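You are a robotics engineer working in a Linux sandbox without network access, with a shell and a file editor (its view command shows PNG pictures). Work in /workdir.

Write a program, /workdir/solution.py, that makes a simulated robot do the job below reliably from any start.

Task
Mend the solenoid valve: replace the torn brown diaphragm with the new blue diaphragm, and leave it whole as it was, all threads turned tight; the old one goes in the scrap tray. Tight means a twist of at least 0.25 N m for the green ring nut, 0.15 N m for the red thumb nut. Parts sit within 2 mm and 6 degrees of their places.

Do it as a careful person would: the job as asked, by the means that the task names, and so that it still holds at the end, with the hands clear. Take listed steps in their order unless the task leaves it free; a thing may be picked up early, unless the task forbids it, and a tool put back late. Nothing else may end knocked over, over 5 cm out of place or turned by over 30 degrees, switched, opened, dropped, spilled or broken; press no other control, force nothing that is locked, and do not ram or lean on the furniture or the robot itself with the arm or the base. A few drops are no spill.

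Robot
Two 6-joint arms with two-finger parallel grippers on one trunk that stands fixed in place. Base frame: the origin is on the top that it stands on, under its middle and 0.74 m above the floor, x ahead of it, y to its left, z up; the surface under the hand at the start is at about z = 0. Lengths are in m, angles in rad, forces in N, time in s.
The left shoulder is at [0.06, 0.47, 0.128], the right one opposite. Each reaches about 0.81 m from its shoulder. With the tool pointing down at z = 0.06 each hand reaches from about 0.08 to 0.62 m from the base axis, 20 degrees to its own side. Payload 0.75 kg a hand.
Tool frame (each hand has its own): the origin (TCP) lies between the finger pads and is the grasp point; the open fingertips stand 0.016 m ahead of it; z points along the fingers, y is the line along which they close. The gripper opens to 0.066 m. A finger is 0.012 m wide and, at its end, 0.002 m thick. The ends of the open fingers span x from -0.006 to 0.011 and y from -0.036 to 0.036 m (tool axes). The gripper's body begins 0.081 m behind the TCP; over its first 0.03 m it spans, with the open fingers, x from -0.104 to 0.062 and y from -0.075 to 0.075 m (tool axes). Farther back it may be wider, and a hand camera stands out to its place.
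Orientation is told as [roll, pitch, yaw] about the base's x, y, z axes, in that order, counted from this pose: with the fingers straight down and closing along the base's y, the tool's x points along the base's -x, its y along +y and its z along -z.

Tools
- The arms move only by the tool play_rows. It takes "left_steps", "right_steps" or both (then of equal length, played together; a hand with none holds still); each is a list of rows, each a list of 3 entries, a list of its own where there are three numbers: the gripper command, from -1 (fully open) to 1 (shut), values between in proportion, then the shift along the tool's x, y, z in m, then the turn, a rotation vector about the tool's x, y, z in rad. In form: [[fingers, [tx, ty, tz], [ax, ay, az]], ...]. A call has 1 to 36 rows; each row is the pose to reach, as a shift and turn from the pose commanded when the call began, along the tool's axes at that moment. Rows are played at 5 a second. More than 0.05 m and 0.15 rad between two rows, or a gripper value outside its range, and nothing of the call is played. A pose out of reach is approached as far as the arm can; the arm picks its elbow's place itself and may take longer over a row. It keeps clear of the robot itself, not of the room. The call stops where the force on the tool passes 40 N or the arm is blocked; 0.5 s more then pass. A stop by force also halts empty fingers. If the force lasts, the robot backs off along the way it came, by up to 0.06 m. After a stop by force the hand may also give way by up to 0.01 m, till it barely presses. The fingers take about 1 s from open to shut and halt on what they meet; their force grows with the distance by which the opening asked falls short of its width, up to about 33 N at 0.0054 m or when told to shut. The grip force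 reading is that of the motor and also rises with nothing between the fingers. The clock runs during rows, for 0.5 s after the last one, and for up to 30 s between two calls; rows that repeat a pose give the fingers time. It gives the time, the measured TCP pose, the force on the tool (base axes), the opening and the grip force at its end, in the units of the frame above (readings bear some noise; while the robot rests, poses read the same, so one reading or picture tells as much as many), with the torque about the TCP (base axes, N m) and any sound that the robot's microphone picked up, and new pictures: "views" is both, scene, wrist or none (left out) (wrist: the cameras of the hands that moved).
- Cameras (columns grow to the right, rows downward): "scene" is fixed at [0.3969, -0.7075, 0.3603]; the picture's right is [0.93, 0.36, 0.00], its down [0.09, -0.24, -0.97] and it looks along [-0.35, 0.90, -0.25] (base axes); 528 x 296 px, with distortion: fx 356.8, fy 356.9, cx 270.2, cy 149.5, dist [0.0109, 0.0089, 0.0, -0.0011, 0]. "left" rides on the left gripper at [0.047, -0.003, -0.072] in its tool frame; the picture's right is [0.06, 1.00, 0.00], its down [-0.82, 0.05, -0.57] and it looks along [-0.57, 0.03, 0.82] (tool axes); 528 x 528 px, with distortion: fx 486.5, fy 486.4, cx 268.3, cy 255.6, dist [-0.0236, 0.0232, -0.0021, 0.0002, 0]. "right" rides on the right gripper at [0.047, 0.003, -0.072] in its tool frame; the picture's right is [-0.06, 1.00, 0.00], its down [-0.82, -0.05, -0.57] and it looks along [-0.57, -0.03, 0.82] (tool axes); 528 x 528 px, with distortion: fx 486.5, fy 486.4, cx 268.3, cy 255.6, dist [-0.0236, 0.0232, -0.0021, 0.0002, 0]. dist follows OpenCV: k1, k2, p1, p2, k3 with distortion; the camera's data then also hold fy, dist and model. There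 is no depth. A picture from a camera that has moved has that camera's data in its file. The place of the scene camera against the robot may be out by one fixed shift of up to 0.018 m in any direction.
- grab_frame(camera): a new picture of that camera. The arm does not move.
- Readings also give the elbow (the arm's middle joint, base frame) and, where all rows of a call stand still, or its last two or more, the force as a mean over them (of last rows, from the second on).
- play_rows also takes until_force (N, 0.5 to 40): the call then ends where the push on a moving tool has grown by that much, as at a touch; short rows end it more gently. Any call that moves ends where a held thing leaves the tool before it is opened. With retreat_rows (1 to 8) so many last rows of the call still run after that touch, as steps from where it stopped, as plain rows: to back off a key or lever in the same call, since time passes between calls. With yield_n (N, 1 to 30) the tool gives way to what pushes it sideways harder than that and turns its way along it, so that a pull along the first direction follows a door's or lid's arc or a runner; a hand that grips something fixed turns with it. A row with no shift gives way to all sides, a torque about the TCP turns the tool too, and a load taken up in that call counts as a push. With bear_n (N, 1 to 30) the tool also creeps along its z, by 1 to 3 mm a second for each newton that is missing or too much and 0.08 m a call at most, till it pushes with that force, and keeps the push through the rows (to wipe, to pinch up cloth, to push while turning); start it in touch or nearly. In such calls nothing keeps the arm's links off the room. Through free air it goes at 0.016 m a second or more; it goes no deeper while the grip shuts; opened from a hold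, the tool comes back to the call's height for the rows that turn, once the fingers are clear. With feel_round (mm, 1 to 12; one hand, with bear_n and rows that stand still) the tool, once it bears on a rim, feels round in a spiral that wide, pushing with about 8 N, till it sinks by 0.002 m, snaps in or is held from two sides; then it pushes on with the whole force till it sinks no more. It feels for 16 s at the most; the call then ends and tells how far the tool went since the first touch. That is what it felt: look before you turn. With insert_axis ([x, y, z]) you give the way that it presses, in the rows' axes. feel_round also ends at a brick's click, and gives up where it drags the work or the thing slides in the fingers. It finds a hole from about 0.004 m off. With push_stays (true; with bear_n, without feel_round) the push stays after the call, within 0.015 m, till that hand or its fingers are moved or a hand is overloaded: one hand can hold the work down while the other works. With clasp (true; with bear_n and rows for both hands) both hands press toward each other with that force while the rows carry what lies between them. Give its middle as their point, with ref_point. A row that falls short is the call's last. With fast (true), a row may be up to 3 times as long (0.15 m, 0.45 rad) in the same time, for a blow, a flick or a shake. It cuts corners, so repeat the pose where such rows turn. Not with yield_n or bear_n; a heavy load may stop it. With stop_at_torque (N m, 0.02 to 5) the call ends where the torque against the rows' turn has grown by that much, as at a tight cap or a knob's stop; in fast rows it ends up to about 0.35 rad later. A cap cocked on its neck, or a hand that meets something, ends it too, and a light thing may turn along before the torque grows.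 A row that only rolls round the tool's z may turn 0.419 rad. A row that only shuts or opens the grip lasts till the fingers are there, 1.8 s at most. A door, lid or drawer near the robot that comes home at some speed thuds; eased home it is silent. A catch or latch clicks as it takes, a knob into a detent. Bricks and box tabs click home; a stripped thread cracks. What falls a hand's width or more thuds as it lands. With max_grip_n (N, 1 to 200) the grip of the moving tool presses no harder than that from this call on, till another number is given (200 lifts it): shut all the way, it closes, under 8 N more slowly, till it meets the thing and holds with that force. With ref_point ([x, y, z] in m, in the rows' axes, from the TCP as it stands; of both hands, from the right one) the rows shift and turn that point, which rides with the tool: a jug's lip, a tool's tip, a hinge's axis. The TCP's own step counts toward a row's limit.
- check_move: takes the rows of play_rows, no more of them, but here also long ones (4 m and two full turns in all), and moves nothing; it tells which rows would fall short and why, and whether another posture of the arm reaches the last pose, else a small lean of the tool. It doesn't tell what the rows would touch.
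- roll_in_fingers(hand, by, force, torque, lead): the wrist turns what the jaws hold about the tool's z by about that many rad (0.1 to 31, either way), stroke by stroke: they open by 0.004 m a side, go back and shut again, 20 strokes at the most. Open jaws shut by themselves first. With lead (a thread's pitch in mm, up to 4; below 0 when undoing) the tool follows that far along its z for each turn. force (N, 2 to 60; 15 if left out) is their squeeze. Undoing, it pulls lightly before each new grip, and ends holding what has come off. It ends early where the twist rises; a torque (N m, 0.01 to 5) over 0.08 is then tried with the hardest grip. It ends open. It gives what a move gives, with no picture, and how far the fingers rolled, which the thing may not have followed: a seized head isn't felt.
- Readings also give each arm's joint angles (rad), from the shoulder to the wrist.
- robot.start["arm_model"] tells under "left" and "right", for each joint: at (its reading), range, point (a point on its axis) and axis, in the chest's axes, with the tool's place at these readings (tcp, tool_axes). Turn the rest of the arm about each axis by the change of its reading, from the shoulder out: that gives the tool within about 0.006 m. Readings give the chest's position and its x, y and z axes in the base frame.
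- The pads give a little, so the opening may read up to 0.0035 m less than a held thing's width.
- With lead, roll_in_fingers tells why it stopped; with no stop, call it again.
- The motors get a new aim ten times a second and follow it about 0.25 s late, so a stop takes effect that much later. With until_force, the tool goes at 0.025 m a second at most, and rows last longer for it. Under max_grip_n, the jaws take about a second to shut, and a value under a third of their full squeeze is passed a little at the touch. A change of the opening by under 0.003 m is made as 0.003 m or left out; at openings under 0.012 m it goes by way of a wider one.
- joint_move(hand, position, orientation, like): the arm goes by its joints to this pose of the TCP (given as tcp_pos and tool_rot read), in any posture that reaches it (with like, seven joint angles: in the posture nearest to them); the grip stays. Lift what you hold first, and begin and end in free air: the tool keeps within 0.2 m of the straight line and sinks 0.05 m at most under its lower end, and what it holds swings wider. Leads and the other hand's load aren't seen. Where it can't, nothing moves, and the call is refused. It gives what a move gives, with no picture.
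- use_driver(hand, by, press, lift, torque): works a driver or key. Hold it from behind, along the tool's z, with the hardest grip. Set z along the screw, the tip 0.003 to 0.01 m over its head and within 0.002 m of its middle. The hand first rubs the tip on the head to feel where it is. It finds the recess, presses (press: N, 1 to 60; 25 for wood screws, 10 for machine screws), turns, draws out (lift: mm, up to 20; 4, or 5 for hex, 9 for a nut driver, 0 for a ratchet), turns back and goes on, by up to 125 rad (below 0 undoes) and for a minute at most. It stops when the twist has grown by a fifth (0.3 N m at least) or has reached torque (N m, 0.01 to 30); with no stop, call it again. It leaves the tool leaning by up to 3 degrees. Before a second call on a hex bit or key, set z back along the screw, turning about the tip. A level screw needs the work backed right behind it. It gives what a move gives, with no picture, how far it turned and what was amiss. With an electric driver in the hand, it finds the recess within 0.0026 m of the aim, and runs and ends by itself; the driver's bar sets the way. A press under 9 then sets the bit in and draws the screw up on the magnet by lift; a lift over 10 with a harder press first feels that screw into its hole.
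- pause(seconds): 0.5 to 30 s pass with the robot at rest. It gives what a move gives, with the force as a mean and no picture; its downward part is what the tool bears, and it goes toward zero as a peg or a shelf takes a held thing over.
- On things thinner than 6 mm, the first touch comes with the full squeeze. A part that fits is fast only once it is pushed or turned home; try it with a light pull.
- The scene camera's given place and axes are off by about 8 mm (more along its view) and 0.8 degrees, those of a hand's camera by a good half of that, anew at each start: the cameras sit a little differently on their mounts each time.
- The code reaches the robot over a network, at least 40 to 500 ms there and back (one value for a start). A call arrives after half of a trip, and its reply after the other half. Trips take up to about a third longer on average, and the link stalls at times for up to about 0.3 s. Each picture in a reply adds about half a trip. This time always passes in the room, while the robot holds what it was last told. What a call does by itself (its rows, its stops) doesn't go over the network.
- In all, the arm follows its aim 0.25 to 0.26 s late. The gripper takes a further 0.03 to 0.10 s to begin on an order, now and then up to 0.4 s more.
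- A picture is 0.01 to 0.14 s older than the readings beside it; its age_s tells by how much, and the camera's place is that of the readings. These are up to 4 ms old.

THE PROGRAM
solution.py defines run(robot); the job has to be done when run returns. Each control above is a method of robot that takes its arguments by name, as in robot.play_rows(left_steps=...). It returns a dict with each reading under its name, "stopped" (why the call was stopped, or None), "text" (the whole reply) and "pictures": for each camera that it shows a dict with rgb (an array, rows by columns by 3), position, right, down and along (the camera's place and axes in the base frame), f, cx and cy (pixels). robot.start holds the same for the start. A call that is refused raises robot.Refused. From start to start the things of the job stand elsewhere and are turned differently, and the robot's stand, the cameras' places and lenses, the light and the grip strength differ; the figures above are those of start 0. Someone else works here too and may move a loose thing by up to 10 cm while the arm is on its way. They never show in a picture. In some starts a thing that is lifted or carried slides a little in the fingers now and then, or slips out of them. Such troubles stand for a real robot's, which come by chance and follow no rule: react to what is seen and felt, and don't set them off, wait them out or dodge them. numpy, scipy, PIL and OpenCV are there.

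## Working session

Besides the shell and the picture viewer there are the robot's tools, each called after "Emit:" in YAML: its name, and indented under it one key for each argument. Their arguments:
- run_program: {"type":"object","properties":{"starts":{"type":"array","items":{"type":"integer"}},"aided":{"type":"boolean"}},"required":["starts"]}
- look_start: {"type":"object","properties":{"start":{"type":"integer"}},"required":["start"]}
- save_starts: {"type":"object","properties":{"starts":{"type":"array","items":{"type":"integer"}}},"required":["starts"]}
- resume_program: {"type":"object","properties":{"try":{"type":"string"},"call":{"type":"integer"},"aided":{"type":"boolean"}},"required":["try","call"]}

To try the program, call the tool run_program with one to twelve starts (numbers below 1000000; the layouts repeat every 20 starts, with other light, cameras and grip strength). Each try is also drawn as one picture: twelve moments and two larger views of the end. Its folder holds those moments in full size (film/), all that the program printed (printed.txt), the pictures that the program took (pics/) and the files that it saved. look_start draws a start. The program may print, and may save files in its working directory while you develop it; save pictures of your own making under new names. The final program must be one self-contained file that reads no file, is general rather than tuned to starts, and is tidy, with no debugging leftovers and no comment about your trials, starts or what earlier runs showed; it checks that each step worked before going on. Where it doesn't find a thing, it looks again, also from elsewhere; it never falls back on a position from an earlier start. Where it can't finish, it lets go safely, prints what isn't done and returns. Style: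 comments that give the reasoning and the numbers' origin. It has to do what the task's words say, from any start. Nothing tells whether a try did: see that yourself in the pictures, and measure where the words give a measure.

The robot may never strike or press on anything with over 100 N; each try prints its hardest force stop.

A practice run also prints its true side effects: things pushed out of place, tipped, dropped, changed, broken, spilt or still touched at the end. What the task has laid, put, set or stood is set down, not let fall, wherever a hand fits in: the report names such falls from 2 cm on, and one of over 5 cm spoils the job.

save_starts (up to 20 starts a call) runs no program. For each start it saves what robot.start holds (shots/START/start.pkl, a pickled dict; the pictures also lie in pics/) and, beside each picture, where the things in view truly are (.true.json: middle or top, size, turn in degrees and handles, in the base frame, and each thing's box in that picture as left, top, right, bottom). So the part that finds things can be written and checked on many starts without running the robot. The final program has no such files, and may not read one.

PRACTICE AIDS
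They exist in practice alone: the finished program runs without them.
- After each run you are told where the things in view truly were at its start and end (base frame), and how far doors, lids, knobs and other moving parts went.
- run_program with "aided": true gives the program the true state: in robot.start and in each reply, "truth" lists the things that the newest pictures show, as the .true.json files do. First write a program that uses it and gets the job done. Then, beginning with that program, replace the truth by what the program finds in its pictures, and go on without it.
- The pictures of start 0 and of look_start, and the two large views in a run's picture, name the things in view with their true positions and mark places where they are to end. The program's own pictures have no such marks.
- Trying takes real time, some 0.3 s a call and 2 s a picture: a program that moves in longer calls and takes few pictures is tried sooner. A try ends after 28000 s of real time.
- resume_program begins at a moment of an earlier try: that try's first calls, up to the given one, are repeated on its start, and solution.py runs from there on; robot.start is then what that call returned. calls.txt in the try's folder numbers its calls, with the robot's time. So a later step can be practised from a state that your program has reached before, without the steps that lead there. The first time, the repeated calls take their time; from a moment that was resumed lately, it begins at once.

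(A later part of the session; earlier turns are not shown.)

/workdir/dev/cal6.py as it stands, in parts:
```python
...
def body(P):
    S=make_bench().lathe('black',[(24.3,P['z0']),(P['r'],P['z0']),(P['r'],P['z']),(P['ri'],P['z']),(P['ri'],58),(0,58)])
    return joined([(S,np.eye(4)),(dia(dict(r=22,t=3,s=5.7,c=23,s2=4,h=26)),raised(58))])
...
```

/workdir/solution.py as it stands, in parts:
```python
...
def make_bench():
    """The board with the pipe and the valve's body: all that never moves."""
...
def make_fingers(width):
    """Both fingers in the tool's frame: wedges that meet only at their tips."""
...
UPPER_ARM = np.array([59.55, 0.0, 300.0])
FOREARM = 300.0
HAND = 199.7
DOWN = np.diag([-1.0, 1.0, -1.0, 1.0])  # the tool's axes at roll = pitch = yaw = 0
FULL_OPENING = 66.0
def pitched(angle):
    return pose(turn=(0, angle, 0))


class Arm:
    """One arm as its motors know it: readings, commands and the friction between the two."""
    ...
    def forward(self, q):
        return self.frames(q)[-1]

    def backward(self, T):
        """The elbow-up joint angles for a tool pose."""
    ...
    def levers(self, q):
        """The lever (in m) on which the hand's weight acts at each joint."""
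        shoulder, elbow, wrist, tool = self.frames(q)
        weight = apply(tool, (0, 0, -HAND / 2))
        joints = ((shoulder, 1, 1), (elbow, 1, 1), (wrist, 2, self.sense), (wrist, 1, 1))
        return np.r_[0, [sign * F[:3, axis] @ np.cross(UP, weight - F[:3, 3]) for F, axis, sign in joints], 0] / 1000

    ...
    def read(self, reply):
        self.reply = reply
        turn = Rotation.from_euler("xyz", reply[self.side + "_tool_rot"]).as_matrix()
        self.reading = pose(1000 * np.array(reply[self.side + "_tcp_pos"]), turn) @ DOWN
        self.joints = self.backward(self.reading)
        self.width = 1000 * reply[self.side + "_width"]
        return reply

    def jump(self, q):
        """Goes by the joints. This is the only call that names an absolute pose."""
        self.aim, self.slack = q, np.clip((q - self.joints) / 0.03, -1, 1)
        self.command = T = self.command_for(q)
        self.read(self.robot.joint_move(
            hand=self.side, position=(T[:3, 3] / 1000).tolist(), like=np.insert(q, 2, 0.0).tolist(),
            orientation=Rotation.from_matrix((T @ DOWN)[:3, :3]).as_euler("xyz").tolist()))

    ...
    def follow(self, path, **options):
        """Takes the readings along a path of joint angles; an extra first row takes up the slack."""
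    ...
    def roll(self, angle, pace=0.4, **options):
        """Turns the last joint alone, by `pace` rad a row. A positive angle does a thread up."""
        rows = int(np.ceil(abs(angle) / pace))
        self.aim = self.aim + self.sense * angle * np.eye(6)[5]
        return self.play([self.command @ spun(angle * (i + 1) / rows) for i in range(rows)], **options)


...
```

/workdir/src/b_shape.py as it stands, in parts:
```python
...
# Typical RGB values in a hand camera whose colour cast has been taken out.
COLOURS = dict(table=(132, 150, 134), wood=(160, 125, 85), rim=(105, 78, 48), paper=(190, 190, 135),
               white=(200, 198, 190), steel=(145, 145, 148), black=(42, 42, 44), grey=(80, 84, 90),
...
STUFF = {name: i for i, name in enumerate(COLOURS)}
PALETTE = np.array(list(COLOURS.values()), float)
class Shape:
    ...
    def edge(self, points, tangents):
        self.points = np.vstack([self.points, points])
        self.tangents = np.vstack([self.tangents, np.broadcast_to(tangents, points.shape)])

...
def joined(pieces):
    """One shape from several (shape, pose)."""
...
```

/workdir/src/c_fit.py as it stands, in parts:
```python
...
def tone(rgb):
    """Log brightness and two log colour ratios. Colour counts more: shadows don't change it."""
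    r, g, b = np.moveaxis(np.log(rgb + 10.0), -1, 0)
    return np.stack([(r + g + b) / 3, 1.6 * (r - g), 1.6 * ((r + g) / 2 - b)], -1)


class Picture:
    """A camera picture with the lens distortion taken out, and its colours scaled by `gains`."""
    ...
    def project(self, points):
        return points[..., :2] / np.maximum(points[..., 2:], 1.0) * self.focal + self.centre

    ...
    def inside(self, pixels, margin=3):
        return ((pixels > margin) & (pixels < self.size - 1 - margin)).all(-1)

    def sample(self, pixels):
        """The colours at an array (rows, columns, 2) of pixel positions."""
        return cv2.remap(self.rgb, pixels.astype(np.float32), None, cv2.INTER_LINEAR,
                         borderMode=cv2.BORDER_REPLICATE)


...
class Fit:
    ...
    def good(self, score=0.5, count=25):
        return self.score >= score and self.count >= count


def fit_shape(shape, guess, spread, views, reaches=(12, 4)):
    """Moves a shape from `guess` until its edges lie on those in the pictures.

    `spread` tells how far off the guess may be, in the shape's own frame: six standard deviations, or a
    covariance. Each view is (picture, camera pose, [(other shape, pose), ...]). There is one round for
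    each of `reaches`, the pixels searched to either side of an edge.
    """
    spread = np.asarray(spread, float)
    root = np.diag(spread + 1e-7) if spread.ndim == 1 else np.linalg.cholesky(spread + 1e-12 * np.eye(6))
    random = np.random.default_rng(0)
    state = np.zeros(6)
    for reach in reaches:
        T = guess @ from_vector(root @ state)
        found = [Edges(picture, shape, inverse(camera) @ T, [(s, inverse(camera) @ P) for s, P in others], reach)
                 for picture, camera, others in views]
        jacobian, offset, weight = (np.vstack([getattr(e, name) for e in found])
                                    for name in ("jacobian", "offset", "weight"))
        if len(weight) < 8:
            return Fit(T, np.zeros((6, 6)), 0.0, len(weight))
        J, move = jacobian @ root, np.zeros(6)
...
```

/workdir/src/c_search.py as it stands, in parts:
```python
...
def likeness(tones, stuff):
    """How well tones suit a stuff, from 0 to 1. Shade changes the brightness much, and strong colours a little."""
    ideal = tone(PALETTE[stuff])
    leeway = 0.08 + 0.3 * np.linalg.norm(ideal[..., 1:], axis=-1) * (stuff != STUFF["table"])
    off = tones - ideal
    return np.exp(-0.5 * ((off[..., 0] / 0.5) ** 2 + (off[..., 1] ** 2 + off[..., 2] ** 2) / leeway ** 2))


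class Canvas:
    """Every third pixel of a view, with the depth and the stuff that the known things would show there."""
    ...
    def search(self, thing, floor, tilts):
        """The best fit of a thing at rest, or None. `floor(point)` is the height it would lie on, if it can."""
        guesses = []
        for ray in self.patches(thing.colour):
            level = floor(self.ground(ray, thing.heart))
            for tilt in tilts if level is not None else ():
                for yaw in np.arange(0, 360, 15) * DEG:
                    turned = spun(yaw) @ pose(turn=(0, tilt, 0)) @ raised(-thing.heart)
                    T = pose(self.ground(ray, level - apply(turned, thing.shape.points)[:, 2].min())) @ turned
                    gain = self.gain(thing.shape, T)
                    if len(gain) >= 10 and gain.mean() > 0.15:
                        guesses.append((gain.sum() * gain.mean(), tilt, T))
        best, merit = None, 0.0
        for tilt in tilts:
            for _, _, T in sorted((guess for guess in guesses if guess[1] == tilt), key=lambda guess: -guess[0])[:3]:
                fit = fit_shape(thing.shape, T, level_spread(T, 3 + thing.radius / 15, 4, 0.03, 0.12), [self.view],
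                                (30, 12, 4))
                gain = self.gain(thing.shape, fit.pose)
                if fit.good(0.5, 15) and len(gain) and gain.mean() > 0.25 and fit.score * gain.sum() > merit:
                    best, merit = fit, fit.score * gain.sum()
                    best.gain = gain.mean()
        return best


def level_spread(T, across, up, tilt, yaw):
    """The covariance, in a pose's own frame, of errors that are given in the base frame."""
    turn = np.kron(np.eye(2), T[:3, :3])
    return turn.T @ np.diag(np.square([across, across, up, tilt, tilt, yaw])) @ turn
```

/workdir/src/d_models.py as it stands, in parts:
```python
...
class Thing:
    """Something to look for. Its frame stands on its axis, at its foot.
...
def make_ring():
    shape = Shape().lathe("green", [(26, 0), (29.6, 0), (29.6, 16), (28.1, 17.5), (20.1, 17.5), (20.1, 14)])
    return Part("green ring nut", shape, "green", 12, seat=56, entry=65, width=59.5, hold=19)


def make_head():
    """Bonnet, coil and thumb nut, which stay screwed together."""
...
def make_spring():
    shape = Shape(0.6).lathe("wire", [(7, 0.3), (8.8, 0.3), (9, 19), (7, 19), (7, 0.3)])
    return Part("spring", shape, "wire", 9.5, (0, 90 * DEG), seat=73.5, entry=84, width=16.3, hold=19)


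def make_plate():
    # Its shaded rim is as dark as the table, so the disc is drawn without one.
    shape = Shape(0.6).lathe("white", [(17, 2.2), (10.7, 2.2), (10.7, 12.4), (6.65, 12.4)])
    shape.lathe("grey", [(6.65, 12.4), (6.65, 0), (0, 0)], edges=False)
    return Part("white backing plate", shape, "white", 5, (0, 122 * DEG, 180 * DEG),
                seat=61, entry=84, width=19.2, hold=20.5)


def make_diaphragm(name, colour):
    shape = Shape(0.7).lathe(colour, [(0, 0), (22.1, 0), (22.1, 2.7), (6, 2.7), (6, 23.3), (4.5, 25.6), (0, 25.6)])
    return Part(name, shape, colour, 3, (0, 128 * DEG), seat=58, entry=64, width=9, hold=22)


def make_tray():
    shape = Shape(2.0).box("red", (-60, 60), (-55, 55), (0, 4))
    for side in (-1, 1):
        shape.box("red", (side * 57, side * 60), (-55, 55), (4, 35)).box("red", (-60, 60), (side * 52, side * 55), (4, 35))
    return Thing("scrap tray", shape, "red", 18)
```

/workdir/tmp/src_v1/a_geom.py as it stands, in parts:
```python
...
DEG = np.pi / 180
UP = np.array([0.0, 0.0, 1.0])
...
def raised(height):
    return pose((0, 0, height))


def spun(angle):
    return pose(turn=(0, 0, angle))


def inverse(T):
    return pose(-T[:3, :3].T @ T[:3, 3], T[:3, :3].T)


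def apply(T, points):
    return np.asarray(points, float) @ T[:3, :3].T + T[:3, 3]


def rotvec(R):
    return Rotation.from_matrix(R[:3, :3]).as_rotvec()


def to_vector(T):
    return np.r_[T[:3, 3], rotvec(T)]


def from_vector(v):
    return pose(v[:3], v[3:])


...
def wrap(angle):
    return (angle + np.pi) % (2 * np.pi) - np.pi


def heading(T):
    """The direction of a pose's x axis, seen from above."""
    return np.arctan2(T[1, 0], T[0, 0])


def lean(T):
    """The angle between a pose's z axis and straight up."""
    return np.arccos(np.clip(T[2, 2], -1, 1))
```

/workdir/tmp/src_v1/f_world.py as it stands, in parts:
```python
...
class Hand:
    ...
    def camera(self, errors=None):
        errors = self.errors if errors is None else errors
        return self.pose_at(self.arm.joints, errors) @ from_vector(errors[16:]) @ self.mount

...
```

```bash
cd /workdir && python3 - <<'E'
def sub(f,a,b):
    s=open(f).read(); assert a in s,(f,a); open(f,'w').write(s.replace(a,b))
s=open('src/b_shape.py').read()
a=s.index('COLOURS = dict'); b=s.index('STUFF = ')
open('src/b_shape.py','w').write(s[:a]+'''COLOURS = dict(table=(132, 150, 134), wood=(142, 117, 84), rim=(98, 82, 56), paper=(176, 172, 127),
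               white=(185, 182, 172), steel=(125, 125, 124), black=(44, 43, 42), grey=(70, 75, 78),
               green=(42, 95, 56), red=(150, 48, 44), yellow=(175, 148, 35), blue=(42, 73, 138),
               brown=(95, 72, 52), finger=(36, 37, 35), wire=(135, 134, 134))
'''+s[b:])
sub('src/c_fit.py','def fit_shape(shape, guess, spread, views, reaches=(12, 4)):','def fit_shape(shape, guess, spread, views, reaches, start=None):')
sub('src/c_fit.py','''    each of `reaches`, the pixels searched to either side of an edge.
''','''    each of `reaches`, the pixels searched to either side of an edge. The first begins at `start`, if given.
''')
sub('src/c_fit.py','    state = np.zeros(6)\n','    state = np.zeros(6) if start is None else np.linalg.solve(root, to_vector(inverse(guess) @ start))\n')
sub('src/c_search.py','                    best.gain = gain.mean()\n','')
sub('src/a_geom.py','''def lean(T):''','''def apart(a, b):
    """The distance between two poses, seen from above."""
    return np.linalg.norm(a[:2, 3] - b[:2, 3])


def lean(T):''')
E
cat > src/f_hand.py <<'E'
# ----------------------------------------------------------------------------
# Where the hands truly are
# ----------------------------------------------------------------------------

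class Trouble(Exception):
    """A step did not work."""


class Shot(Picture):
    """A hand camera's picture. It keeps the joint angles, so that it gains from later calibration."""

    def __init__(self, hand):
        super().__init__(hand.arm.robot.grab_frame(camera=hand.side)["pictures"][hand.side], hand.gains)
        self.hand, self.joints, self.fingers = hand, hand.arm.joints, make_fingers(hand.arm.width)

    def tool(self):
        return self.hand.pose_at(self.joints, self.hand.errors)

    def view(self, others=()):
        return self, self.hand.camera_at(self.joints, self.hand.errors), [(self.fingers, self.tool()), *others]


class Hand:
    """An arm with its camera, as it truly stands. `errors` is its share of the calibration's state."""

    # Joint offsets (up to 3 degrees); joint sag per m of lever; what these two leave unexplained at the
    # tool (about 1 mm and 0.2 degrees, changing slowly with the posture); and the camera's shift and turn.
    SPREAD = np.r_[[0.03] * 6, 0.02, 0.06, 0.03, 0.06, [0.8] * 3, [0.004] * 3, [0.3] * 3, [0.006] * 3]
    USUAL = np.r_[[0] * 6, 0, 0.03, 0, -0.08, [0] * 12]

    def __init__(self, robot, side, errors):
        self.side, self.errors, self.arm = side, errors, Arm(robot, side)
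        self.facing = -np.sign(self.arm.shoulder[1]) * np.pi / 2
        self.gains, self.last_look = 1.0, self.arm.reading
        self.held, self.in_hand = None, None
        # The fingers are in every picture, and show how the camera really sits on its mount.
        picture = Picture(robot.start["pictures"][side])
        mount = inverse(self.arm.reading) @ picture.told_pose
        fit = fit_shape(make_fingers(self.arm.width), np.eye(4), [4, 3, 5, 0.004, 0.004, 0.004],
                        [(picture, mount, [])], (70, 30, 12, 4))
        self.mount = inverse(fit.pose) @ mount

    def bend(self, q, errors):
        return errors[:6] + np.r_[0, errors[6:10], 0] * self.arm.levers(q)

    def pose_at(self, q, errors):
        T = self.arm.forward(q + self.bend(q, errors))
        return pose(T[:3, 3]) @ from_vector(errors[10:16]) @ pose(turn=T[:3, :3])

    def camera_at(self, q, errors):
        return self.pose_at(q, errors) @ from_vector(errors[16:]) @ self.mount

    def pose(self):
        return self.pose_at(self.arm.joints, self.errors)

    def aim(self):
        return self.pose_at(self.arm.aim, self.errors)

    def joints_for(self, T):
        q = self.arm.backward(pose(T[:3, 3] - self.errors[10:13], -self.errors[13:16]) @ pose(turn=T[:3, :3]))
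        return q - self.bend(q - self.bend(q, self.errors), self.errors)

    def reserve(self, T):
        """By how many mm the arm could stretch beyond a pose; a joint near its limit counts 200 mm a rad."""
        q = self.joints_for(T)
        stretch = np.linalg.norm(apply(T, (0, 0, -HAND)) - self.arm.shoulder)
        play = np.minimum(q - self.arm.limits[:, 0], self.arm.limits[:, 1] - q).min()
        return min(np.linalg.norm(UPPER_ARM) + FOREARM - stretch, 200 * play)

    def viewing(self, point, distance, yaw, elevation):
        """The tool pose from which the camera looks at a point. Fingers down, it looks 55 degrees down."""
        T = spun(yaw) @ pitched(elevation - 55 * DEG) @ DOWN
        return pose(point - apply(T @ self.mount, (0, 0, distance))) @ T

    def overlook(self, out, swing, elevation):
        """A pose above everything on the table, with the camera `out` from the shoulder, swung inward."""
        yaw = np.sign(self.facing) * swing * DEG
        point = np.r_[self.arm.shoulder[:2] + out * np.array([np.cos(yaw), np.sin(yaw)]), 390]
        return self.viewing(point, 0, yaw, elevation * DEG)

    def check(self, stopped):
        """Raises Trouble if a move was stopped or the held part is gone."""
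        if self.held and self.arm.width < 1.5:
            part, self.held = self.held, None
            raise Trouble(f"the {part.name} slipped out of the fingers")
        if stopped:
            raise Trouble(stopped)

    def move(self, *goals, speed=150.0):
        """Goes straight from goal to goal at `speed` mm/s, easing in and out."""
        stops = [self.aim(), *goals]
        legs = [(b[:3, 3] - a[:3, 3], rotvec(inverse(a) @ b)) for a, b in zip(stops, stops[1:])]
        # Rows last 0.2 s; a turn of 0.12 rad counts as much as a row's way.
        ends = np.cumsum([0] + [max(np.linalg.norm(shift) / (0.2 * speed), np.linalg.norm(turn) / 0.12, 1e-3)
                                for shift, turn in legs])
        rows = int(np.ceil(ends[-1])) + (2 if speed > 30 else 0)
        pace = np.clip(np.minimum(np.arange(rows) + 1.5, rows - np.arange(rows) - 0.4) / 2.5, min(30 / speed, 1), 1)
        path = []
        for at in np.cumsum(pace) / pace.sum() * ends[-1]:
            i = min(np.searchsorted(ends, at) - 1, len(legs) - 1)
            part = (at - ends[i]) / (ends[i + 1] - ends[i])
            path.append(self.joints_for(pose(part * legs[i][0]) @ stops[i] @ pose(turn=part * legs[i][1])))
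        self.check(self.arm.follow(path, fast=True))

    def shift(self, by, speed=20.0):
        self.move(pose(by) @ self.aim(), speed=speed)

    def miss(self, goal):
        return self.pose()[:3, 3] - goal[:3, 3]

    def settle(self, goal, within=0.8):
        """Comes down on `goal` in stages, each of which takes out part of the miss before it.

        Joints that keep turning one way have no slack, so this mostly ends within a mm; if not, it starts anew.
        """
        for attempt in range(3):
            if self.aim()[2, 3] < goal[2, 3] + 29 or apart(self.aim(), goal) > 2:
                self.move(raised(30) @ goal, speed=60.0)
            bias = np.zeros(3)
            for height, speed, gain in ((16, 50.0, 0.8), (8, 25.0, 0.6), (4, 25.0, 0.6), (0, 25.0, 0)):
                self.move(pose(bias + height * UP) @ goal, speed=speed)
                miss = self.miss(raised(height) @ goal)
                if miss[2] > 7:
                    raise Trouble("something is in the way")
                bias -= gain * miss
            if max(np.hypot(*miss[:2]), abs(miss[2]) / 2) < within * (1 + attempt / 2):
                return
        if abs(miss).max() > 3:
            raise Trouble("the hand did not get to its place")

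    def centre(self, goal):
        """Nudges the hand toward `goal`, where there is no room to settle from above."""
        for _ in range(5):
            miss = self.miss(goal)
            if np.hypot(*miss[:2]) < 0.8 and abs(miss[2]) < 1.5:
                break
            self.shift(-0.7 * np.clip(miss, -4, 4))

    def open_to(self, width):
        self.arm.grip = float(np.clip(1 - 2 * width / FULL_OPENING, -1, 1))
        self.arm.play([self.arm.command] * 2)


E
cat > src/g_world.py <<'E'
# ----------------------------------------------------------------------------
# Where the things are
# ----------------------------------------------------------------------------

CELL = 5
GROUND = np.stack(np.meshgrid(np.arange(-200, 700, CELL), np.arange(-600, 600, CELL), 0.0, indexing="ij"), -1)[:, :, 0]


class World:
    """Where things are. A Kalman filter joins all views of the valve into its place and the arms' errors."""

    def __init__(self, robot):
        self.state = np.r_[0.0, 0.0, 0.0, Hand.USUAL, Hand.USUAL]
        self.covariance = np.diag(np.r_[50.0, 50.0, 0.2, Hand.SPREAD, Hand.SPREAD] ** 2)
        self.slots = {"left": slice(3, 25), "right": slice(25, 47)}
        self.hands = [Hand(robot, side, self.state[slot]) for side, slot in self.slots.items()]
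        self.bench, self.tray, self.ring, self.head = make_bench(), make_tray(), make_ring(), make_head()
        self.spring, self.plate = make_spring(), make_plate()
        self.old, self.new = make_diaphragm("torn brown diaphragm", "brown"), make_diaphragm("new blue diaphragm", "blue")
        self.things = [self.tray, self.ring, self.head, self.spring, self.plate, self.old, self.new]
        for part in (self.ring, self.head, self.spring, self.plate, self.old):
            part.place = raised(part.seat)
        self.bare = np.zeros(GROUND.shape[:2], bool)
        self.room = None

    def valve(self, state=None):
        x, y, yaw = (self.state if state is None else state)[:3]
        return pose((x, y, 0), (0, 0, yaw))

    def pose_of(self, thing):
        return self.valve() @ thing.place

    def note(self, thing, T):
        thing.place = inverse(self.valve()) @ T

    def placed(self, but=()):
        return [thing for thing in self.things if thing.place is not None and thing not in but]

    def scene(self, shot, but=()):
        """The shapes that may show in a shot, the bench first."""
        held = [(shot.hand.held.shape, shot.tool() @ shot.hand.in_hand)] if shot.hand.held not in (None, *but) else []
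        return [(self.bench, self.valve()), *held, *((thing.shape, self.pose_of(thing)) for thing in self.placed(but))]

    def calibrate(self, shot, start=None):
        """Fits the bench in a shot, if it shows there, and corrects the state by it."""
        hand, slot = shot.hand, self.slots[shot.hand.side]
        # The tool's unexplained error is forgotten over some 400 mm or 1.5 rad of travel.
        local, reading = slot.start + np.arange(10, 16), hand.arm.forward(shot.joints)
        moved, hand.last_look = to_vector(inverse(hand.last_look) @ reading), reading
        kept = np.exp(-np.linalg.norm(moved[:3]) / 400 - np.linalg.norm(moved[3:]) / 1.5 - 0.01)
        self.state[local] *= kept
        self.covariance[local] *= kept
        self.covariance[:, local] *= kept
        self.covariance[local, local] += (1 - kept ** 2) * Hand.SPREAD[10:16] ** 2

        def seen(state):
            return inverse(hand.camera_at(shot.joints, state[slot])) @ self.valve(state)

        back = inverse(seen(self.state))
        H = np.zeros((6, len(self.state)))
        for i in np.r_[0:3, slot]:
            H[:, i] = to_vector(back @ seen(self.state + 1e-5 * np.eye(len(self.state))[i])) / 1e-5
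        spread = H @ self.covariance @ H.T
        vague = np.trace(spread[:3, :3]) > 3 ** 2
        fit = fit_shape(self.bench, self.valve(), spread, [shot.view(self.scene(shot)[1:])],
                        (30, 12, 4) if vague and start is None else (6, 4), start)
        if fit.good(0.7, 100) if vague else fit.good(0.55, 40):
            gain = self.covariance @ H.T @ np.linalg.inv(spread)
            self.state += gain @ to_vector(inverse(self.valve()) @ fit.pose)
            self.covariance -= gain @ (spread - np.linalg.inv(np.linalg.inv(spread) + fit.information)) @ gain.T

    def measure(self, thing, shots, across, up, tilt):
        """Fits a thing near its known place, which may be off by so much. Tells whether it is there."""
        guess = self.pose_of(thing)
        fit = fit_shape(thing.shape, guess, level_spread(guess, across, up, tilt, 0.05),
                        [shot.view(self.scene(shot, [thing])) for shot in shots], (30, 12, 4) if across > 2 else (16, 4))
        if fit.good(0.45, 15):
            self.note(thing, fit.pose)
        return fit.good(0.45, 15)

    def off_board(self, points):
        """The distance of points from the board."""
        return np.linalg.norm(np.maximum(abs(apply(inverse(self.valve()), points)[..., :2]) - [140, 50], 0), axis=-1)

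    def gap(self, points, but=()):
        """The distance of points from the board and from all known things."""
        return np.min([self.off_board(points), *(np.linalg.norm(points[..., :2] - self.pose_of(thing)[:2, 3], axis=-1)
                                                 - thing.radius for thing in self.placed(but))], 0)

    def chart(self, shots):
        """Maps the bare table. `room` is the distance to anything else that is unknown, and so may be tall."""
        for shot in shots:
            canvas = Canvas(shot.view())
            bare = (likeness(canvas.tones, STUFF["table"]) > 0.25) & (canvas.stuff == STUFF["table"])
            pixels = shot.project(apply(inverse(canvas.camera), GROUND))
            self.bare |= cv2.remap(cv2.blur(bare.astype(np.float32), (3, 3)), (pixels.astype(np.float32) - 1) / 3, None,
                                   cv2.INTER_LINEAR) > 0.8
        # Known things hide some 20 mm of table around them, and specks under 25 mm are noise.
        unknown = cv2.morphologyEx((~self.bare & (self.gap(GROUND) > 20)).astype(np.uint8), cv2.MORPH_OPEN, np.ones((5, 5)))
        self.room = CELL * cv2.distanceTransform(1 - unknown, cv2.DIST_L2, 5)

    def room_at(self, points):
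        cells = np.clip(np.rint((points[..., :2] - GROUND[0, 0, :2]) / CELL).astype(int), 0, np.array(self.room.shape) - 1)
        return self.room[cells[..., 0], cells[..., 1]]

    def elbow_room(self, T):
        """How far the gripper stays from unknown things; three discs cover its rail, its back and its camera."""
        return (self.room_at(apply(T, [(0, 0, -81), (-70, 0, -81), (47, 0, -81)])) - [75, 35, 25]).min()

    def floor(self, point):
        """The height on which something would lie at a point, or None where unknown things stand."""
        if self.room_at(point) == 0:
            return None
        return 12.0 if self.off_board(point) == 0 else 0.0


E
rm src/f_world.py
cat > src/h_job.py <<'E'
# ----------------------------------------------------------------------------
# Looking, taking and setting down
# ----------------------------------------------------------------------------

# Arguments of Hand.overlook: where an idle hand waits, five views that cover its side of the table,
# and five in between for a second look.
REST = (160, 20, 65)
FIRST_VIEWS = ((160, 30, 70), (170, 80, 70), (350, 82, 65), (350, 58, 65), (350, 34, 65))
MORE_VIEWS = ((130, 55, 78), (150, 100, 75), (290, 95, 60), (270, 68, 55), (270, 45, 60))


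class Handling:
    """Moves that any step needs. Only one hand is out at a time, so the arms cannot meet."""

    def __init__(self, robot):
        self.world, self.hand = World(robot), None

    def use(self, hand):
        if self.hand not in (None, hand):
            self.travel(self.hand.overlook(*REST))
        self.hand = hand

    def level(self):
        """The TCP's height for passing over everything known."""
        hand, world = self.hand, self.world
        top = max(64, *(apply(thing.place, thing.shape.points)[:, 2].max() for thing in world.placed()))
        hang = max(16, apply(hand.in_hand, hand.held.shape.points)[:, 2].max()) if hand.held else 16
        return top + hang + 18

    def travel(self, goal):
        here = self.hand.aim()
        near = apart(here, goal) < 20 and np.linalg.norm(rotvec(inverse(here) @ goal)) < 0.2
        level = max(here[2, 3], goal[2, 3]) if near else self.level()
        self.hand.move(*(raised(max(level - T[2, 3], 0)) @ T for T in (here, goal)), goal)

    def look(self, goal=None):
        if goal is not None:
            self.travel(goal)
        shot = Shot(self.hand)
        self.world.calibrate(shot)
        return shot

    def sweep(self, views):
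        """Pictures from above, with both hands."""
        shots = []
        for hand in self.world.hands:
            self.use(hand)
            own = []
            for view in views:
                hand.move(hand.overlook(*view), speed=250.0)
                own.append(Shot(hand))
            # Most of the ground between the arms is bare table, which gives the camera's white balance.
            ground = GROUND[(abs(GROUND[..., 0] - 180) < 120) & (abs(GROUND[..., 1]) < 400)][None]
            pixels = [shot.project(apply(inverse(shot.view()[1]), ground)) for shot in own]
            colours = np.vstack([shot.sample(at)[shot.inside(at)] for shot, at in zip(own, pixels)])
            odd = np.linalg.norm(tone(colours) - np.median(tone(colours), 0), axis=1)
            gains = PALETTE[STUFF["table"]] / colours[odd <= np.quantile(odd, 0.33)].mean(0)
            hand.gains = hand.gains * gains
            for shot in own:
                shot.rgb *= gains
            shots += own
        return shots

    def survey(self):
        """Finds the valve, the tray, the new diaphragm and the bare table."""
        world = self.world
        for hand in world.hands:
            hand.arm.jump(hand.arm.joints)
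            hand.move(raised(max(320 - hand.aim()[2, 3], 0)) @ hand.aim(), hand.overlook(*REST))
        whole = Thing("valve", joined([(world.bench, np.eye(4)), (world.ring.shape, world.ring.place),
                                       (world.head.shape, world.head.place)]), "green", 68)
        shots, seen_by = [], set()
        for views in (FIRST_VIEWS, MORE_VIEWS):
            for shot in self.sweep(views):
                shots.append(shot)
                fit = Canvas(shot.view()).search(whole, lambda point: 0.0, (0,))
                if fit and fit.good(0.7, 150):
                    if not seen_by:
                        world.state[:3] = *fit.pose[:2, 3], heading(fit.pose)
                    world.calibrate(shot, fit.pose)
                    seen_by.add(shot.hand)
            canvases = [Canvas(shot.view(world.scene(shot, [world.tray, world.new]))) for shot in shots if seen_by]
            for thing in (world.tray, world.new):
                fits = [fit for fit in (canvas.search(thing, lambda point: 0.0, (0,)) for canvas in canvases) if fit]
                if fits:
                    world.note(thing, max(fits, key=lambda fit: fit.score ** 3 * fit.count).pose)
            if len(seen_by) == 2 and len(world.placed()) == len(world.things):
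                return world.chart(shots)
        missing = [thing.name for thing in world.things if thing.place is None] if len(seen_by) == 2 else ["valve"]
        raise Trouble("not found: " + ", ".join(missing))

    def find(self, thing, near):
        """Looks for a thing that is not where it was: first around the point `near`, then everywhere."""
        world = self.world
        thing.place = None
        hands = sorted(world.hands, key=lambda hand: hand is not self.hand)
        views = [(hand, hand.viewing(np.r_[near[:2], 0], distance, hand.facing + swing, elevation * DEG))
                 for hand in hands for distance, swing, elevation in ((300, 0, 70), (330, 0.8, 55), (330, -0.8, 55))]
        views = [(hand, T) for hand, T in views if hand.reserve(T) > 10 and world.elbow_room(T) > -60]
        views += [(hand, hand.overlook(*view)) for hand in hands for view in FIRST_VIEWS + MORE_VIEWS]
        for hand, T in views:
            self.use(hand)
            hand.open_to(FULL_OPENING)
            shot = self.look(T)
            fit = Canvas(shot.view(world.scene(shot))).search(thing, world.floor, thing.tilts)
            if fit:
                return world.note(thing, fit.pose)
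        raise Trouble(f"the {thing.name} is not to be found")

    def pointing_down(self, point, yaws=None):
        """A fingers-down pose at a point, turned as the arm likes it best unless unknown things are near."""
        hand, world = self.hand, self.world
        if yaws is None:
            yaws = heading(world.valve()) + np.arange(0, 360, 30) * DEG
        poses = [(abs(wrap(yaw - hand.facing)), pose(point, (0, 0, yaw)) @ DOWN) for yaw in yaws]
        return min(poses, key=lambda p: 8 * p[0] - min(world.elbow_room(p[1]), 0) - 10 * min(hand.reserve(p[1]), 20))[1]

    def grasp(self, part):
        """The tool pose in which a standing part is gripped."""
        T = self.world.pose_of(part)
        # The coil is gripped across its plug; the other parts are round.
        yaws = heading(T) + np.array([0, np.pi]) if part is self.world.head else None
        return self.pointing_down(apply(T, (0, 0, part.hold - 10)) + 10 * UP, yaws)

    def pick(self, part):
        hand, world = self.hand, self.world
        hand.open_to(FULL_OPENING)
        on_valve = apart(part.place, np.eye(4)) < 10
        for _ in range(3):
            above = raised(45) @ self.grasp(part)
            if not world.measure(part, [self.look(above)], *((1, 1, 0.01) if on_valve else (5, 2.5, 0.01))):
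                self.find(part, above[:3, 3])
                raise Trouble(f"the {part.name} had moved")
            if apart(above, self.grasp(part)) < 8:
                break
        hand.open_to(part.width + 26)
        hand.settle(self.grasp(part))
        hand.open_to(0)
        if abs(hand.arm.width - part.width) > 3.5:
            raise Trouble(f"the fingers missed the {part.name}")
        # Shutting has brought the part into the fingers' middle plane.
        hand.held, hand.in_hand = part, inverse(hand.pose()) @ world.pose_of(part)
        hand.in_hand[1, 3] = 0
        part.place = None
        hand.shift((0, 0, 30 if on_valve else 12), 25.0)

    def regard(self):
        """Measures how the held part sits. Between flat pads it can slide in x and z and swing about y."""
        hand, shot = self.hand, self.look()
        square = pose((0, 0, 12)) @ DOWN
        shape = joined([(hand.held.shape, inverse(square) @ hand.in_hand)])
        fit = fit_shape(shape, shot.tool() @ square, [1.5, 0.2, 2, 0.005, 0.04, 0.03],
                        [shot.view(self.world.scene(shot, [hand.held]))], (30, 12, 4))
        if fit.good(0.4, 15):
            hand.in_hand = inverse(shot.tool()) @ fit.pose @ inverse(square) @ hand.in_hand

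    def holding_at(self, foot):
        """The tool pose in which the held part stands upright with its foot at a point."""
        hand, world = self.hand, self.world
        if hand.held is world.head:
            return pose(foot, (0, 0, heading(world.valve()))) @ inverse(hand.in_hand)
        yaw = heading(self.pointing_down(foot + 20 * UP)) - heading(inverse(hand.in_hand))
        return pose(foot, (0, 0, yaw)) @ inverse(hand.in_hand)

    def press(self, goal):
        """Goes straight down to 2 mm beyond `goal` (some 3 N). Tells whether nothing held it up on the way."""
        hand = self.hand
        height = hand.miss(goal)[2]
        while height > -2:
            step = min(4.5, height + 2.01)
            height -= step
            hand.shift((0, 0, -step))
            if hand.miss(goal)[2] > max(height + 3.5, 2.5):
                return False
        return True

    def release(self):
        hand = self.hand
        part, hand.held = hand.held, None
        self.world.note(part, hand.pose() @ hand.in_hand)
        hand.open_to(hand.arm.width + 16)
        hand.shift(-45 * hand.aim()[:3, 2], 60.0)
        hand.open_to(FULL_OPENING)

    def set_down(self, foot):
        self.travel(raised(36) @ self.holding_at(foot))
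        self.regard()
        self.hand.move(raised(7) @ self.holding_at(foot), speed=50.0)
        self.press(self.holding_at(foot))
        if self.hand.miss(self.holding_at(foot))[2] > 6:
            raise Trouble("the place is not free")
        self.release()

    def free_place(self, hands):
        """A bare spot near the valve, which these hands reach, with room for the open fingers around it."""
        world = self.world
        far = np.max([np.linalg.norm(GROUND[..., :2] - hand.arm.shoulder[:2], axis=-1) for hand in hands], 0)
        close = np.min([np.linalg.norm(GROUND[..., :2] - hand.arm.shoulder[:2], axis=-1) for hand in hands], 0)
        lacks = (110 - world.room, 60 - world.gap(GROUND), far - 490, 230 - close)
        cost = np.linalg.norm(GROUND - world.valve()[:3, 3], axis=-1) + 8 * np.maximum(lacks, 0).sum(0)
        return GROUND.reshape(-1, 3)[np.where(world.bare, cost, np.inf).argmin()]

    def insert(self):
        """Lowers the held part into the valve. Where it meets a rim, it tries again a little aside."""
        hand, world, part = self.hand, self.world, self.hand.held

        def goal(foot, attempt):
            return self.holding_at(apply(world.valve() @ spun(2.4 * attempt), (0.55 * np.sqrt(attempt), 0, foot)))

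        self.travel(goal(part.entry + 34, 0))
        for attempt in range(9):
            self.regard()
            for _ in range(3):
                hover = goal(part.entry + 4, attempt)
                hand.settle(hover, 0.6)
                self.regard()
                if np.hypot(*hand.miss(goal(0, attempt))[:2]) < 0.8:
                    break
            if self.press(goal(part.seat, attempt)):
                return self.release()
            hand.move(raised(30) @ hover, speed=50.0)
        raise Trouble(f"the {part.name} does not go in")

    def seated(self, part):
        """Looks from two sides whether a part sits in its place."""
        above = raised(45) @ self.grasp(part)
        shots = [self.look(above)]
        self.hand.move(above @ spun(0.9))
        shots.append(self.look())
        if not self.world.measure(part, shots, 1.5, 2, 0.04):
            return False
        return apart(part.place, np.eye(4)) < 1.7 and abs(part.place[2, 3] - part.seat) < 1.7 and lean(part.place) < 4 * DEG


# ----------------------------------------------------------------------------
# The job
# ----------------------------------------------------------------------------

STROKE = 1.8  # rad; any longer and the fingers would meet the pins of the coil's plug
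LEAD = 3.0 / (2 * np.pi)  # the ring nut's rise per rad


class Job(Handling):
    def reach(self, hand, T):
        """A hand's reserve over a pose, at the height of travel."""
        return hand.reserve(pose((*T[:2, 3], 130), (0, 0, hand.facing)) @ DOWN)

    def carry(self, part, target, deliver):
        """Takes a part and calls `deliver`, until that tells of success.

        If no hand reaches both the part and the pose that `target` gives, it is passed on by way of the table.
        """
        world = self.world
        for _ in range(8):
            try:
                source = world.pose_of(part)
                able = [hand for hand in self.hands if min(self.reach(hand, source), self.reach(hand, target())) > 20]
                self.use(able[0] if able else max(self.hands, key=lambda hand: self.reach(hand, source)))
                self.pick(part)
                if not able:
                    self.set_down(self.free_place(self.hands))
                elif deliver():
                    return
            except Trouble as trouble:
                print(f"Trying again, as {trouble}")
                raise

    def park(self, part):
        def deliver():
            self.set_down(self.free_place([self.hand]))
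            return self.world.measure(part, [self.look()], 3, 2, 0.01)

        self.carry(part, self.world.valve, deliver)

    def fit_in(self, part):
        def deliver():
            self.insert()
            return self.seated(part)

        self.carry(part, self.world.valve, deliver)

    def scrap(self):
        world = self.world

        def deliver():
            shot = self.look(raised(150) @ self.holding_at(world.pose_of(world.tray)[:3, 3]))
            if not world.measure(world.tray, [shot], 6, 2, 0.01):
                raise Trouble("the scrap tray had moved")
            self.set_down(np.r_[world.pose_of(world.tray)[:2, 3], 4])
            shot = self.look(raised(90) @ self.hand.aim())
            return (world.measure(world.tray, [shot], 6, 2, 0.01) and world.measure(world.old, [shot], 4, 2, 0.01)
                    and apart(world.tray.place, world.old.place) < 30)

        self.carry(world.old, lambda: world.pose_of(world.tray), deliver)

    def at_ring(self, turn):
        """The tool pose on the ring nut at the start of a stroke by `turn`, which is centred across the plug."""
        world = self.world
        yaw = self.hand.facing + wrap(2 * (heading(world.pose_of(world.head)) - self.hand.facing)) / 2
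        return pose((*world.valve()[:2, 3], world.ring.place[2, 3] + world.ring.hold), (0, 0, yaw + turn / 2)) @ DOWN

    def straddle_ring(self, turn):
        self.use(self.hands[0])
        self.hand.open_to(FULL_OPENING)
        self.look(raised(100) @ self.at_ring(-turn))
        self.look(raised(100) @ self.at_ring(turn))
        self.hand.move(raised(52) @ self.at_ring(turn))
        self.look()
        self.hand.settle(raised(20) @ self.at_ring(turn))
        self.hand.shift((0, 0, -20))

    def stroke(self, turn, pace, **options):
        hand, ring = self.hand, self.world.ring
        hand.centre(self.at_ring(turn))
        hand.open_to(0)
        if abs(hand.arm.width - ring.width) > 3.5:
            raise Trouble("the fingers missed the ring nut")
        if turn > 0:
            hand.shift((0, 0, -LEAD * turn))
        return hand.arm.roll(turn, pace, **options)

    def back_stroke(self, turn):
        hand, world = self.hand, self.world
        hand.open_to(FULL_OPENING)
        hand.arm.roll(wrap(heading(hand.aim()) - heading(self.at_ring(turn))))
        shot = self.look()
        world.ring.place = raised(world.ring.place[2, 3] - LEAD * turn)
        world.measure(world.ring, [shot], 0.4, 1.5, 0.005)
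        world.measure(world.head, [shot], 0.3, 0.3, 0.003)
        return world.ring.place[2, 3]

    def undo_ring(self):
        ring = self.world.ring
        self.straddle_ring(-STROKE)
        for count in range(13):
            self.stroke(-STROKE, 0.3)
            self.back_stroke(-STROKE)
        self.hand.shift((0, 0, 80), 80.0)

    def twist(self):
        return -self.hand.arm.play([self.hand.arm.command] * 3) if False else self.hand.arm.reply[self.hand.side + "_moment"][2]

    def tighten(self, goal, torque):
        """Grips a nut and turns it on in small steps, until it takes `torque`. Returns the most that it took."""
        hand = self.hand
        hand.centre(goal)
        idle = []
        for _ in range(4):
            hand.arm.roll(0.02)
            idle.append(self.twist())
        hand.open_to(0)
        taken = [0.0]
        for _ in range(30):
            hand.arm.roll(0.012)
            taken.append(self.twist() - np.mean(idle[1:]))
            if min(taken[-2:]) > torque:
                break
        hand.open_to(hand.arm.width + 20)
        print("tight", np.round(idle, 2), np.round(taken, 2))
        return np.minimum(taken[1:], taken[:-1]).max()

    def do_up_ring(self):
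        self.straddle_ring(STROKE)
        for count in range(24):
            stopped = self.stroke(STROKE, 0.06, stop_at_torque=0.25)
            foot = self.back_stroke(STROKE)
            if stopped and foot < 57.5:
                break
        self.tighten(self.at_ring(STROKE), 0.45)
        self.hand.shift((0, 0, 95), 80.0)

    def do_up_thumb_nut(self):
        goal = raised(81.5 - self.world.head.hold) @ self.grasp(self.world.head)
        self.travel(raised(32) @ goal)
        self.hand.open_to(44)
        self.hand.settle(goal)
        self.tighten(goal, 0.26)
        self.hand.shift((0, 0, 35), 80.0)

    def run(self):
        world = self.world
        self.survey()
        self.hands = sorted(world.hands, key=lambda hand: -min(self.reach(hand, world.valve()), 50)
                            - 0.01 * self.reach(hand, world.pose_of(world.new)))
        self.undo_ring()
        bare = world.head.shape
        world.head.shape, world.ring.place = joined([(bare, np.eye(4)), (world.ring.shape, np.eye(4))]), None
        for part in (world.head, world.spring, world.plate):
            self.park(part)
        self.scrap()
        for part in (world.new, world.plate, world.spring, world.head):
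            self.fit_in(part)
        world.head.shape, world.ring.place = bare, raised(65)
        self.do_up_ring()
        self.do_up_thumb_nut()
        self.use(None)


E
cat > dev/trace.py <<'E'
import pickle,os,time,traceback,sys
np.set_printoptions(precision=2,suppress=True,linewidth=220)
TR=open('trace.txt','w')
def tr(*a): print(*a,file=TR,flush=True)
_print=print
def print(*a,**k):
    if 'file' in k: return _print(*a,**k)
    tr('PRINT',*a)
class Log:
    def __init__(s,robot):
        s.r=robot; s.start=robot.start; s.Refused=robot.Refused; s.f=open('log.pkl','wb'); s.n=0; s.last=robot.start; s.t=0
        pickle.dump(('start',{},robot.start),s.f)
    def __getattr__(s,name):
        if name.startswith('__'): raise AttributeError(name)
        def f(**k):
            o=getattr(s.r,name)(**k)
            s.n+=1; s.last=o; s.t=o.get('time_s',s.t)
            pickle.dump((name,k,o),s.f); s.f.flush()
            if o.get('stopped'): tr('STOPPED',s.n,o['stopped'])
            extra=[l for l in o['text'].split('\n') if not l.startswith(('time_s','left_','right_','chest','taken','pictures','left joints','right joints','stops so','stopped'))]
            if extra: tr('TEXT',s.n,extra)
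            return o
        return f
TN={'valve head':'bonnet','spring':'spring'}
def true_of(name):
    for t in LOG.last.get('truth',[]):
        if TN.get(name,name) in t['name'] and t.get('centre') is not None:
            return 'TRUE %d %d foot %d yaw %d tilt %s'%(round(t['centre'][0]*1e3),round(t['centre'][1]*1e3),round(t['foot_top_z'][0]*1e3),t['yaw'],t.get('tilt'))
    return ''
def ps(T): return '%.1f %.1f %.1f yaw %.0f lean %.1f'%(*T[:3,3],heading(T)/DEG,lean(T)/DEG)
FITS=open('fits.pkl','wb'); LASTFIT=[None]; NFIT=[0]
def install():
    g=globals(); fs=fit_shape
    def plain(s): return s.__dict__
    def logged(shape,guess,spread,views,reaches,start=None):
        f=fs(shape,guess,spread,views,reaches,start); LASTFIT[0]=(f,shape,guess,spread,views,reaches); return f
    g['fit_shape']=logged
    ids={}
    def ref(s):
        if id(s) not in ids: ids[id(s)]=(len(ids),s); pickle.dump(('shape',ids[id(s)][0],plain(s)),FITS)
        return ids[id(s)][0]
    def keep(tag):
        f,shape,guess,spread,views,reaches=LASTFIT[0]; NFIT[0]+=1
        pickle.dump(('fit',NFIT[0],dict(tag=tag,shape=ref(shape),guess=guess,spread=spread,reaches=reaches,pose=f.pose,score=f.score,views=[(p.n,p.hand.side,p.hand.gains,c,[(ref(s),T) for s,T in o]) for p,c,o in views])),FITS); FITS.flush()
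        return '#%d %.2f/%d'%(NFIT[0],f.score,f.count)
    si=Shot.__init__
    def init(s,hand): si(s,hand); s.n=LOG.n
    Shot.__init__=init
    def after(cls,name,fn,before=None):
        o=getattr(cls,name,None)
        if o is None: return
        def w(self,*a,**k):
            if before: before(self,*a,**k)
            r=o(self,*a,**k)
            if fn: fn(self,r,*a,**k)
            return r
        setattr(cls,name,w)
    def cal(W,r,shot,start=None):
        f,_,guess=LASTFIT[0][:3]
        if f.count>=40: d=to_vector(inverse(guess)@f.pose); tr(LOG.n,'  cal',shot.hand.side,keep('cal'),d[:3].round(1),(d[3:]/DEG).round(1),'valve',W.state[:2].round(1))
    after(World,'calibrate',cal)
    def rel(W,T): return ps(pose(V0[:3,3],(0,0,heading(V0)))@inverse(W.valve())@T)
    after(World,'measure',lambda W,r,t,*a,**k:tr(LOG.n,' measure',t.name,r,keep(t.name),rel(W,LASTFIT[0][0].pose),true_of(t.name)))
    after(Handling,'regard',lambda J,r:J.hand.held and tr(LOG.n,' regard',keep('held'),J.hand.in_hand[:3,3].round(1),(J.hand.in_hand[:2,2]/DEG).round(1),'w %.1f'%J.hand.arm.width,rel(J.world,J.hand.pose()@J.hand.in_hand),true_of(J.hand.held.name)))
    after(Handling,'press',lambda J,r,goal,*a,**k:tr(LOG.n,' press',r,J.hand.miss(goal).round(1),J.hand.arm.reply[J.hand.side+'_ft_force'],true_of(J.hand.held.name)))
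    after(Handling,'find',lambda J,r,t,*a,**k:tr(LOG.n,' found',t.name,rel(J.world,J.world.pose_of(t)),true_of(t.name)))
    after(Hand,'settle',lambda h,r,goal,*a,**k:tr(LOG.n,' settle',h.miss(goal).round(1)))
    def mark(name):
        def f(J,*a,**k):
            tr(LOG.n,'==',name,*[getattr(x,'name',x) for x in a if not callable(x)],'t',LOG.t,J.hand and J.hand.side,'cpu %.0f'%time.process_time())
            if name not in ('pick','set_down','find','insert'): save(J,'s%d'%LOG.n)
        return f
    for n in ('undo_ring','park','scrap','fit_in','do_up_ring','do_up_thumb_nut','pick','set_down','find','insert','stand_up'): after(Job,n,None,mark(n))
def save(J,name):
    W=J.world
    d=dict(state=W.state,cov=W.covariance,bare=W.bare,room=W.room,hand=J.hand and J.hand.side,order=[h.side for h in getattr(J,'hands',[])],places=[t.place for t in W.things],
      hands=[dict(mount=h.mount,last_look=h.last_look,gains=h.gains,in_hand=h.in_hand,held=h.held and W.things.index(h.held),arm={k:v for k,v in h.arm.__dict__.items() if k not in('robot','reply')}) for h in W.hands])
    os.makedirs('st',exist_ok=True); pickle.dump(d,open('st_'+name+'.pkl','wb'))
def load(robot,run,n):
    global V0
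    robot.start=pickle.load(open(run+'/log.pkl','rb'))[2]; setv0(robot.start); J=Job(robot); W=J.world; d=pickle.load(open(run+'/st_s%d.pkl'%n,'rb'))
    W.state[:]=d['state']; W.covariance=d['cov']; W.bare=d['bare']; W.room=d['room']; H={h.side:h for h in W.hands}; J.hand=H.get(d['hand']); J.hands=[H[s] for s in d['order']]
    for t,p in zip(W.things,d['places']): t.place=p
    for h,e in zip(W.hands,d['hands']):
        h.arm.__dict__.update(e.pop('arm')); h.__dict__.update(e); h.held=W.things[e['held']] if e['held'] else None
    return J
V0=np.eye(4)
def setv0(start):
    global V0
    for t in start.get('truth',[]):
        if 'ring' in t['name'] and 'green' in t['name']: V0=pose((t['centre'][0]*1e3,t['centre'][1]*1e3,0),(0,0,t['yaw']*DEG))
def traced(robot,body):
    global LOG
    LOG=Log(robot); setv0(robot.start); install()
    try: body(LOG)
    except Exception as e: tr(traceback.format_exc()); _print('FAILED',LOG.n,repr(e))
    tr('END',LOG.n,LOG.t,'cpu %.0f'%time.process_time())
E
cat > dev/main.py <<'E'
def run(robot): traced(robot,lambda r:Job(r).run())
E
cat src/*.py dev/trace.py dev/main.py > solution.py; python3 -c "import solution"; rm -f trace.txt fits.pkl
```

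```text
(no output)
```

Emit:
run_program:
  starts: [3]
  aided: true

```text
start 3: the program ran to its end; ended at 361 s after 248 calls; force stops 0; side effects: none; picture: runs/032_start3/film.png
truly, at the start (base frame, m): new blue diaphragm middle [0.185, 0.276, 0.013], turned -102.0 degrees; grey valve bonnet middle [0.2, 0.05, 0.097], turned -90.0 degrees; solenoid coil middle [0.2, 0.041, 0.11], turned -90.0 degrees; green ring nut middle [0.2, 0.05, 0.065], turned -90.0 degrees; red thumb nut middle [0.2, 0.05, 0.13], turned -90.0 degrees; scrap tray top [0.198, -0.231, 0.004], turned -113.0 degrees; leaflet middle [0.457, 0.063, 0.133], turned -80.0 degrees; scrap tray middle [0.198, -0.231, 0.018], turned -113.0 degrees
truly, at the end (base frame, m): new blue diaphragm middle [0.185, 0.276, 0.013], turned -102.0 degrees; white backing plate middle [0.2, 0.05, 0.068], turned -90.0 degrees; grey valve bonnet middle [0.087, 0.136, 0.036], turned -90.0 degrees; solenoid coil middle [0.087, 0.127, 0.049], turned -90.0 degrees; green ring nut middle [0.087, 0.136, 0.009], turned 163.0 degrees; red thumb nut middle [0.087, 0.136, 0.069], turned -90.0 degrees; torn brown diaphragm middle [0.2, 0.05, 0.071], turned -90.0 degrees; scrap tray top [0.198, -0.231, 0.004], turned -113.0 degrees; scrap tray middle [0.198, -0.231, 0.018], turned -113.0 degrees; leaflet middle [0.457, 0.063, 0.133], turned -80.0 degrees
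FAILED 248 Trouble('the spring is not to be found')
```

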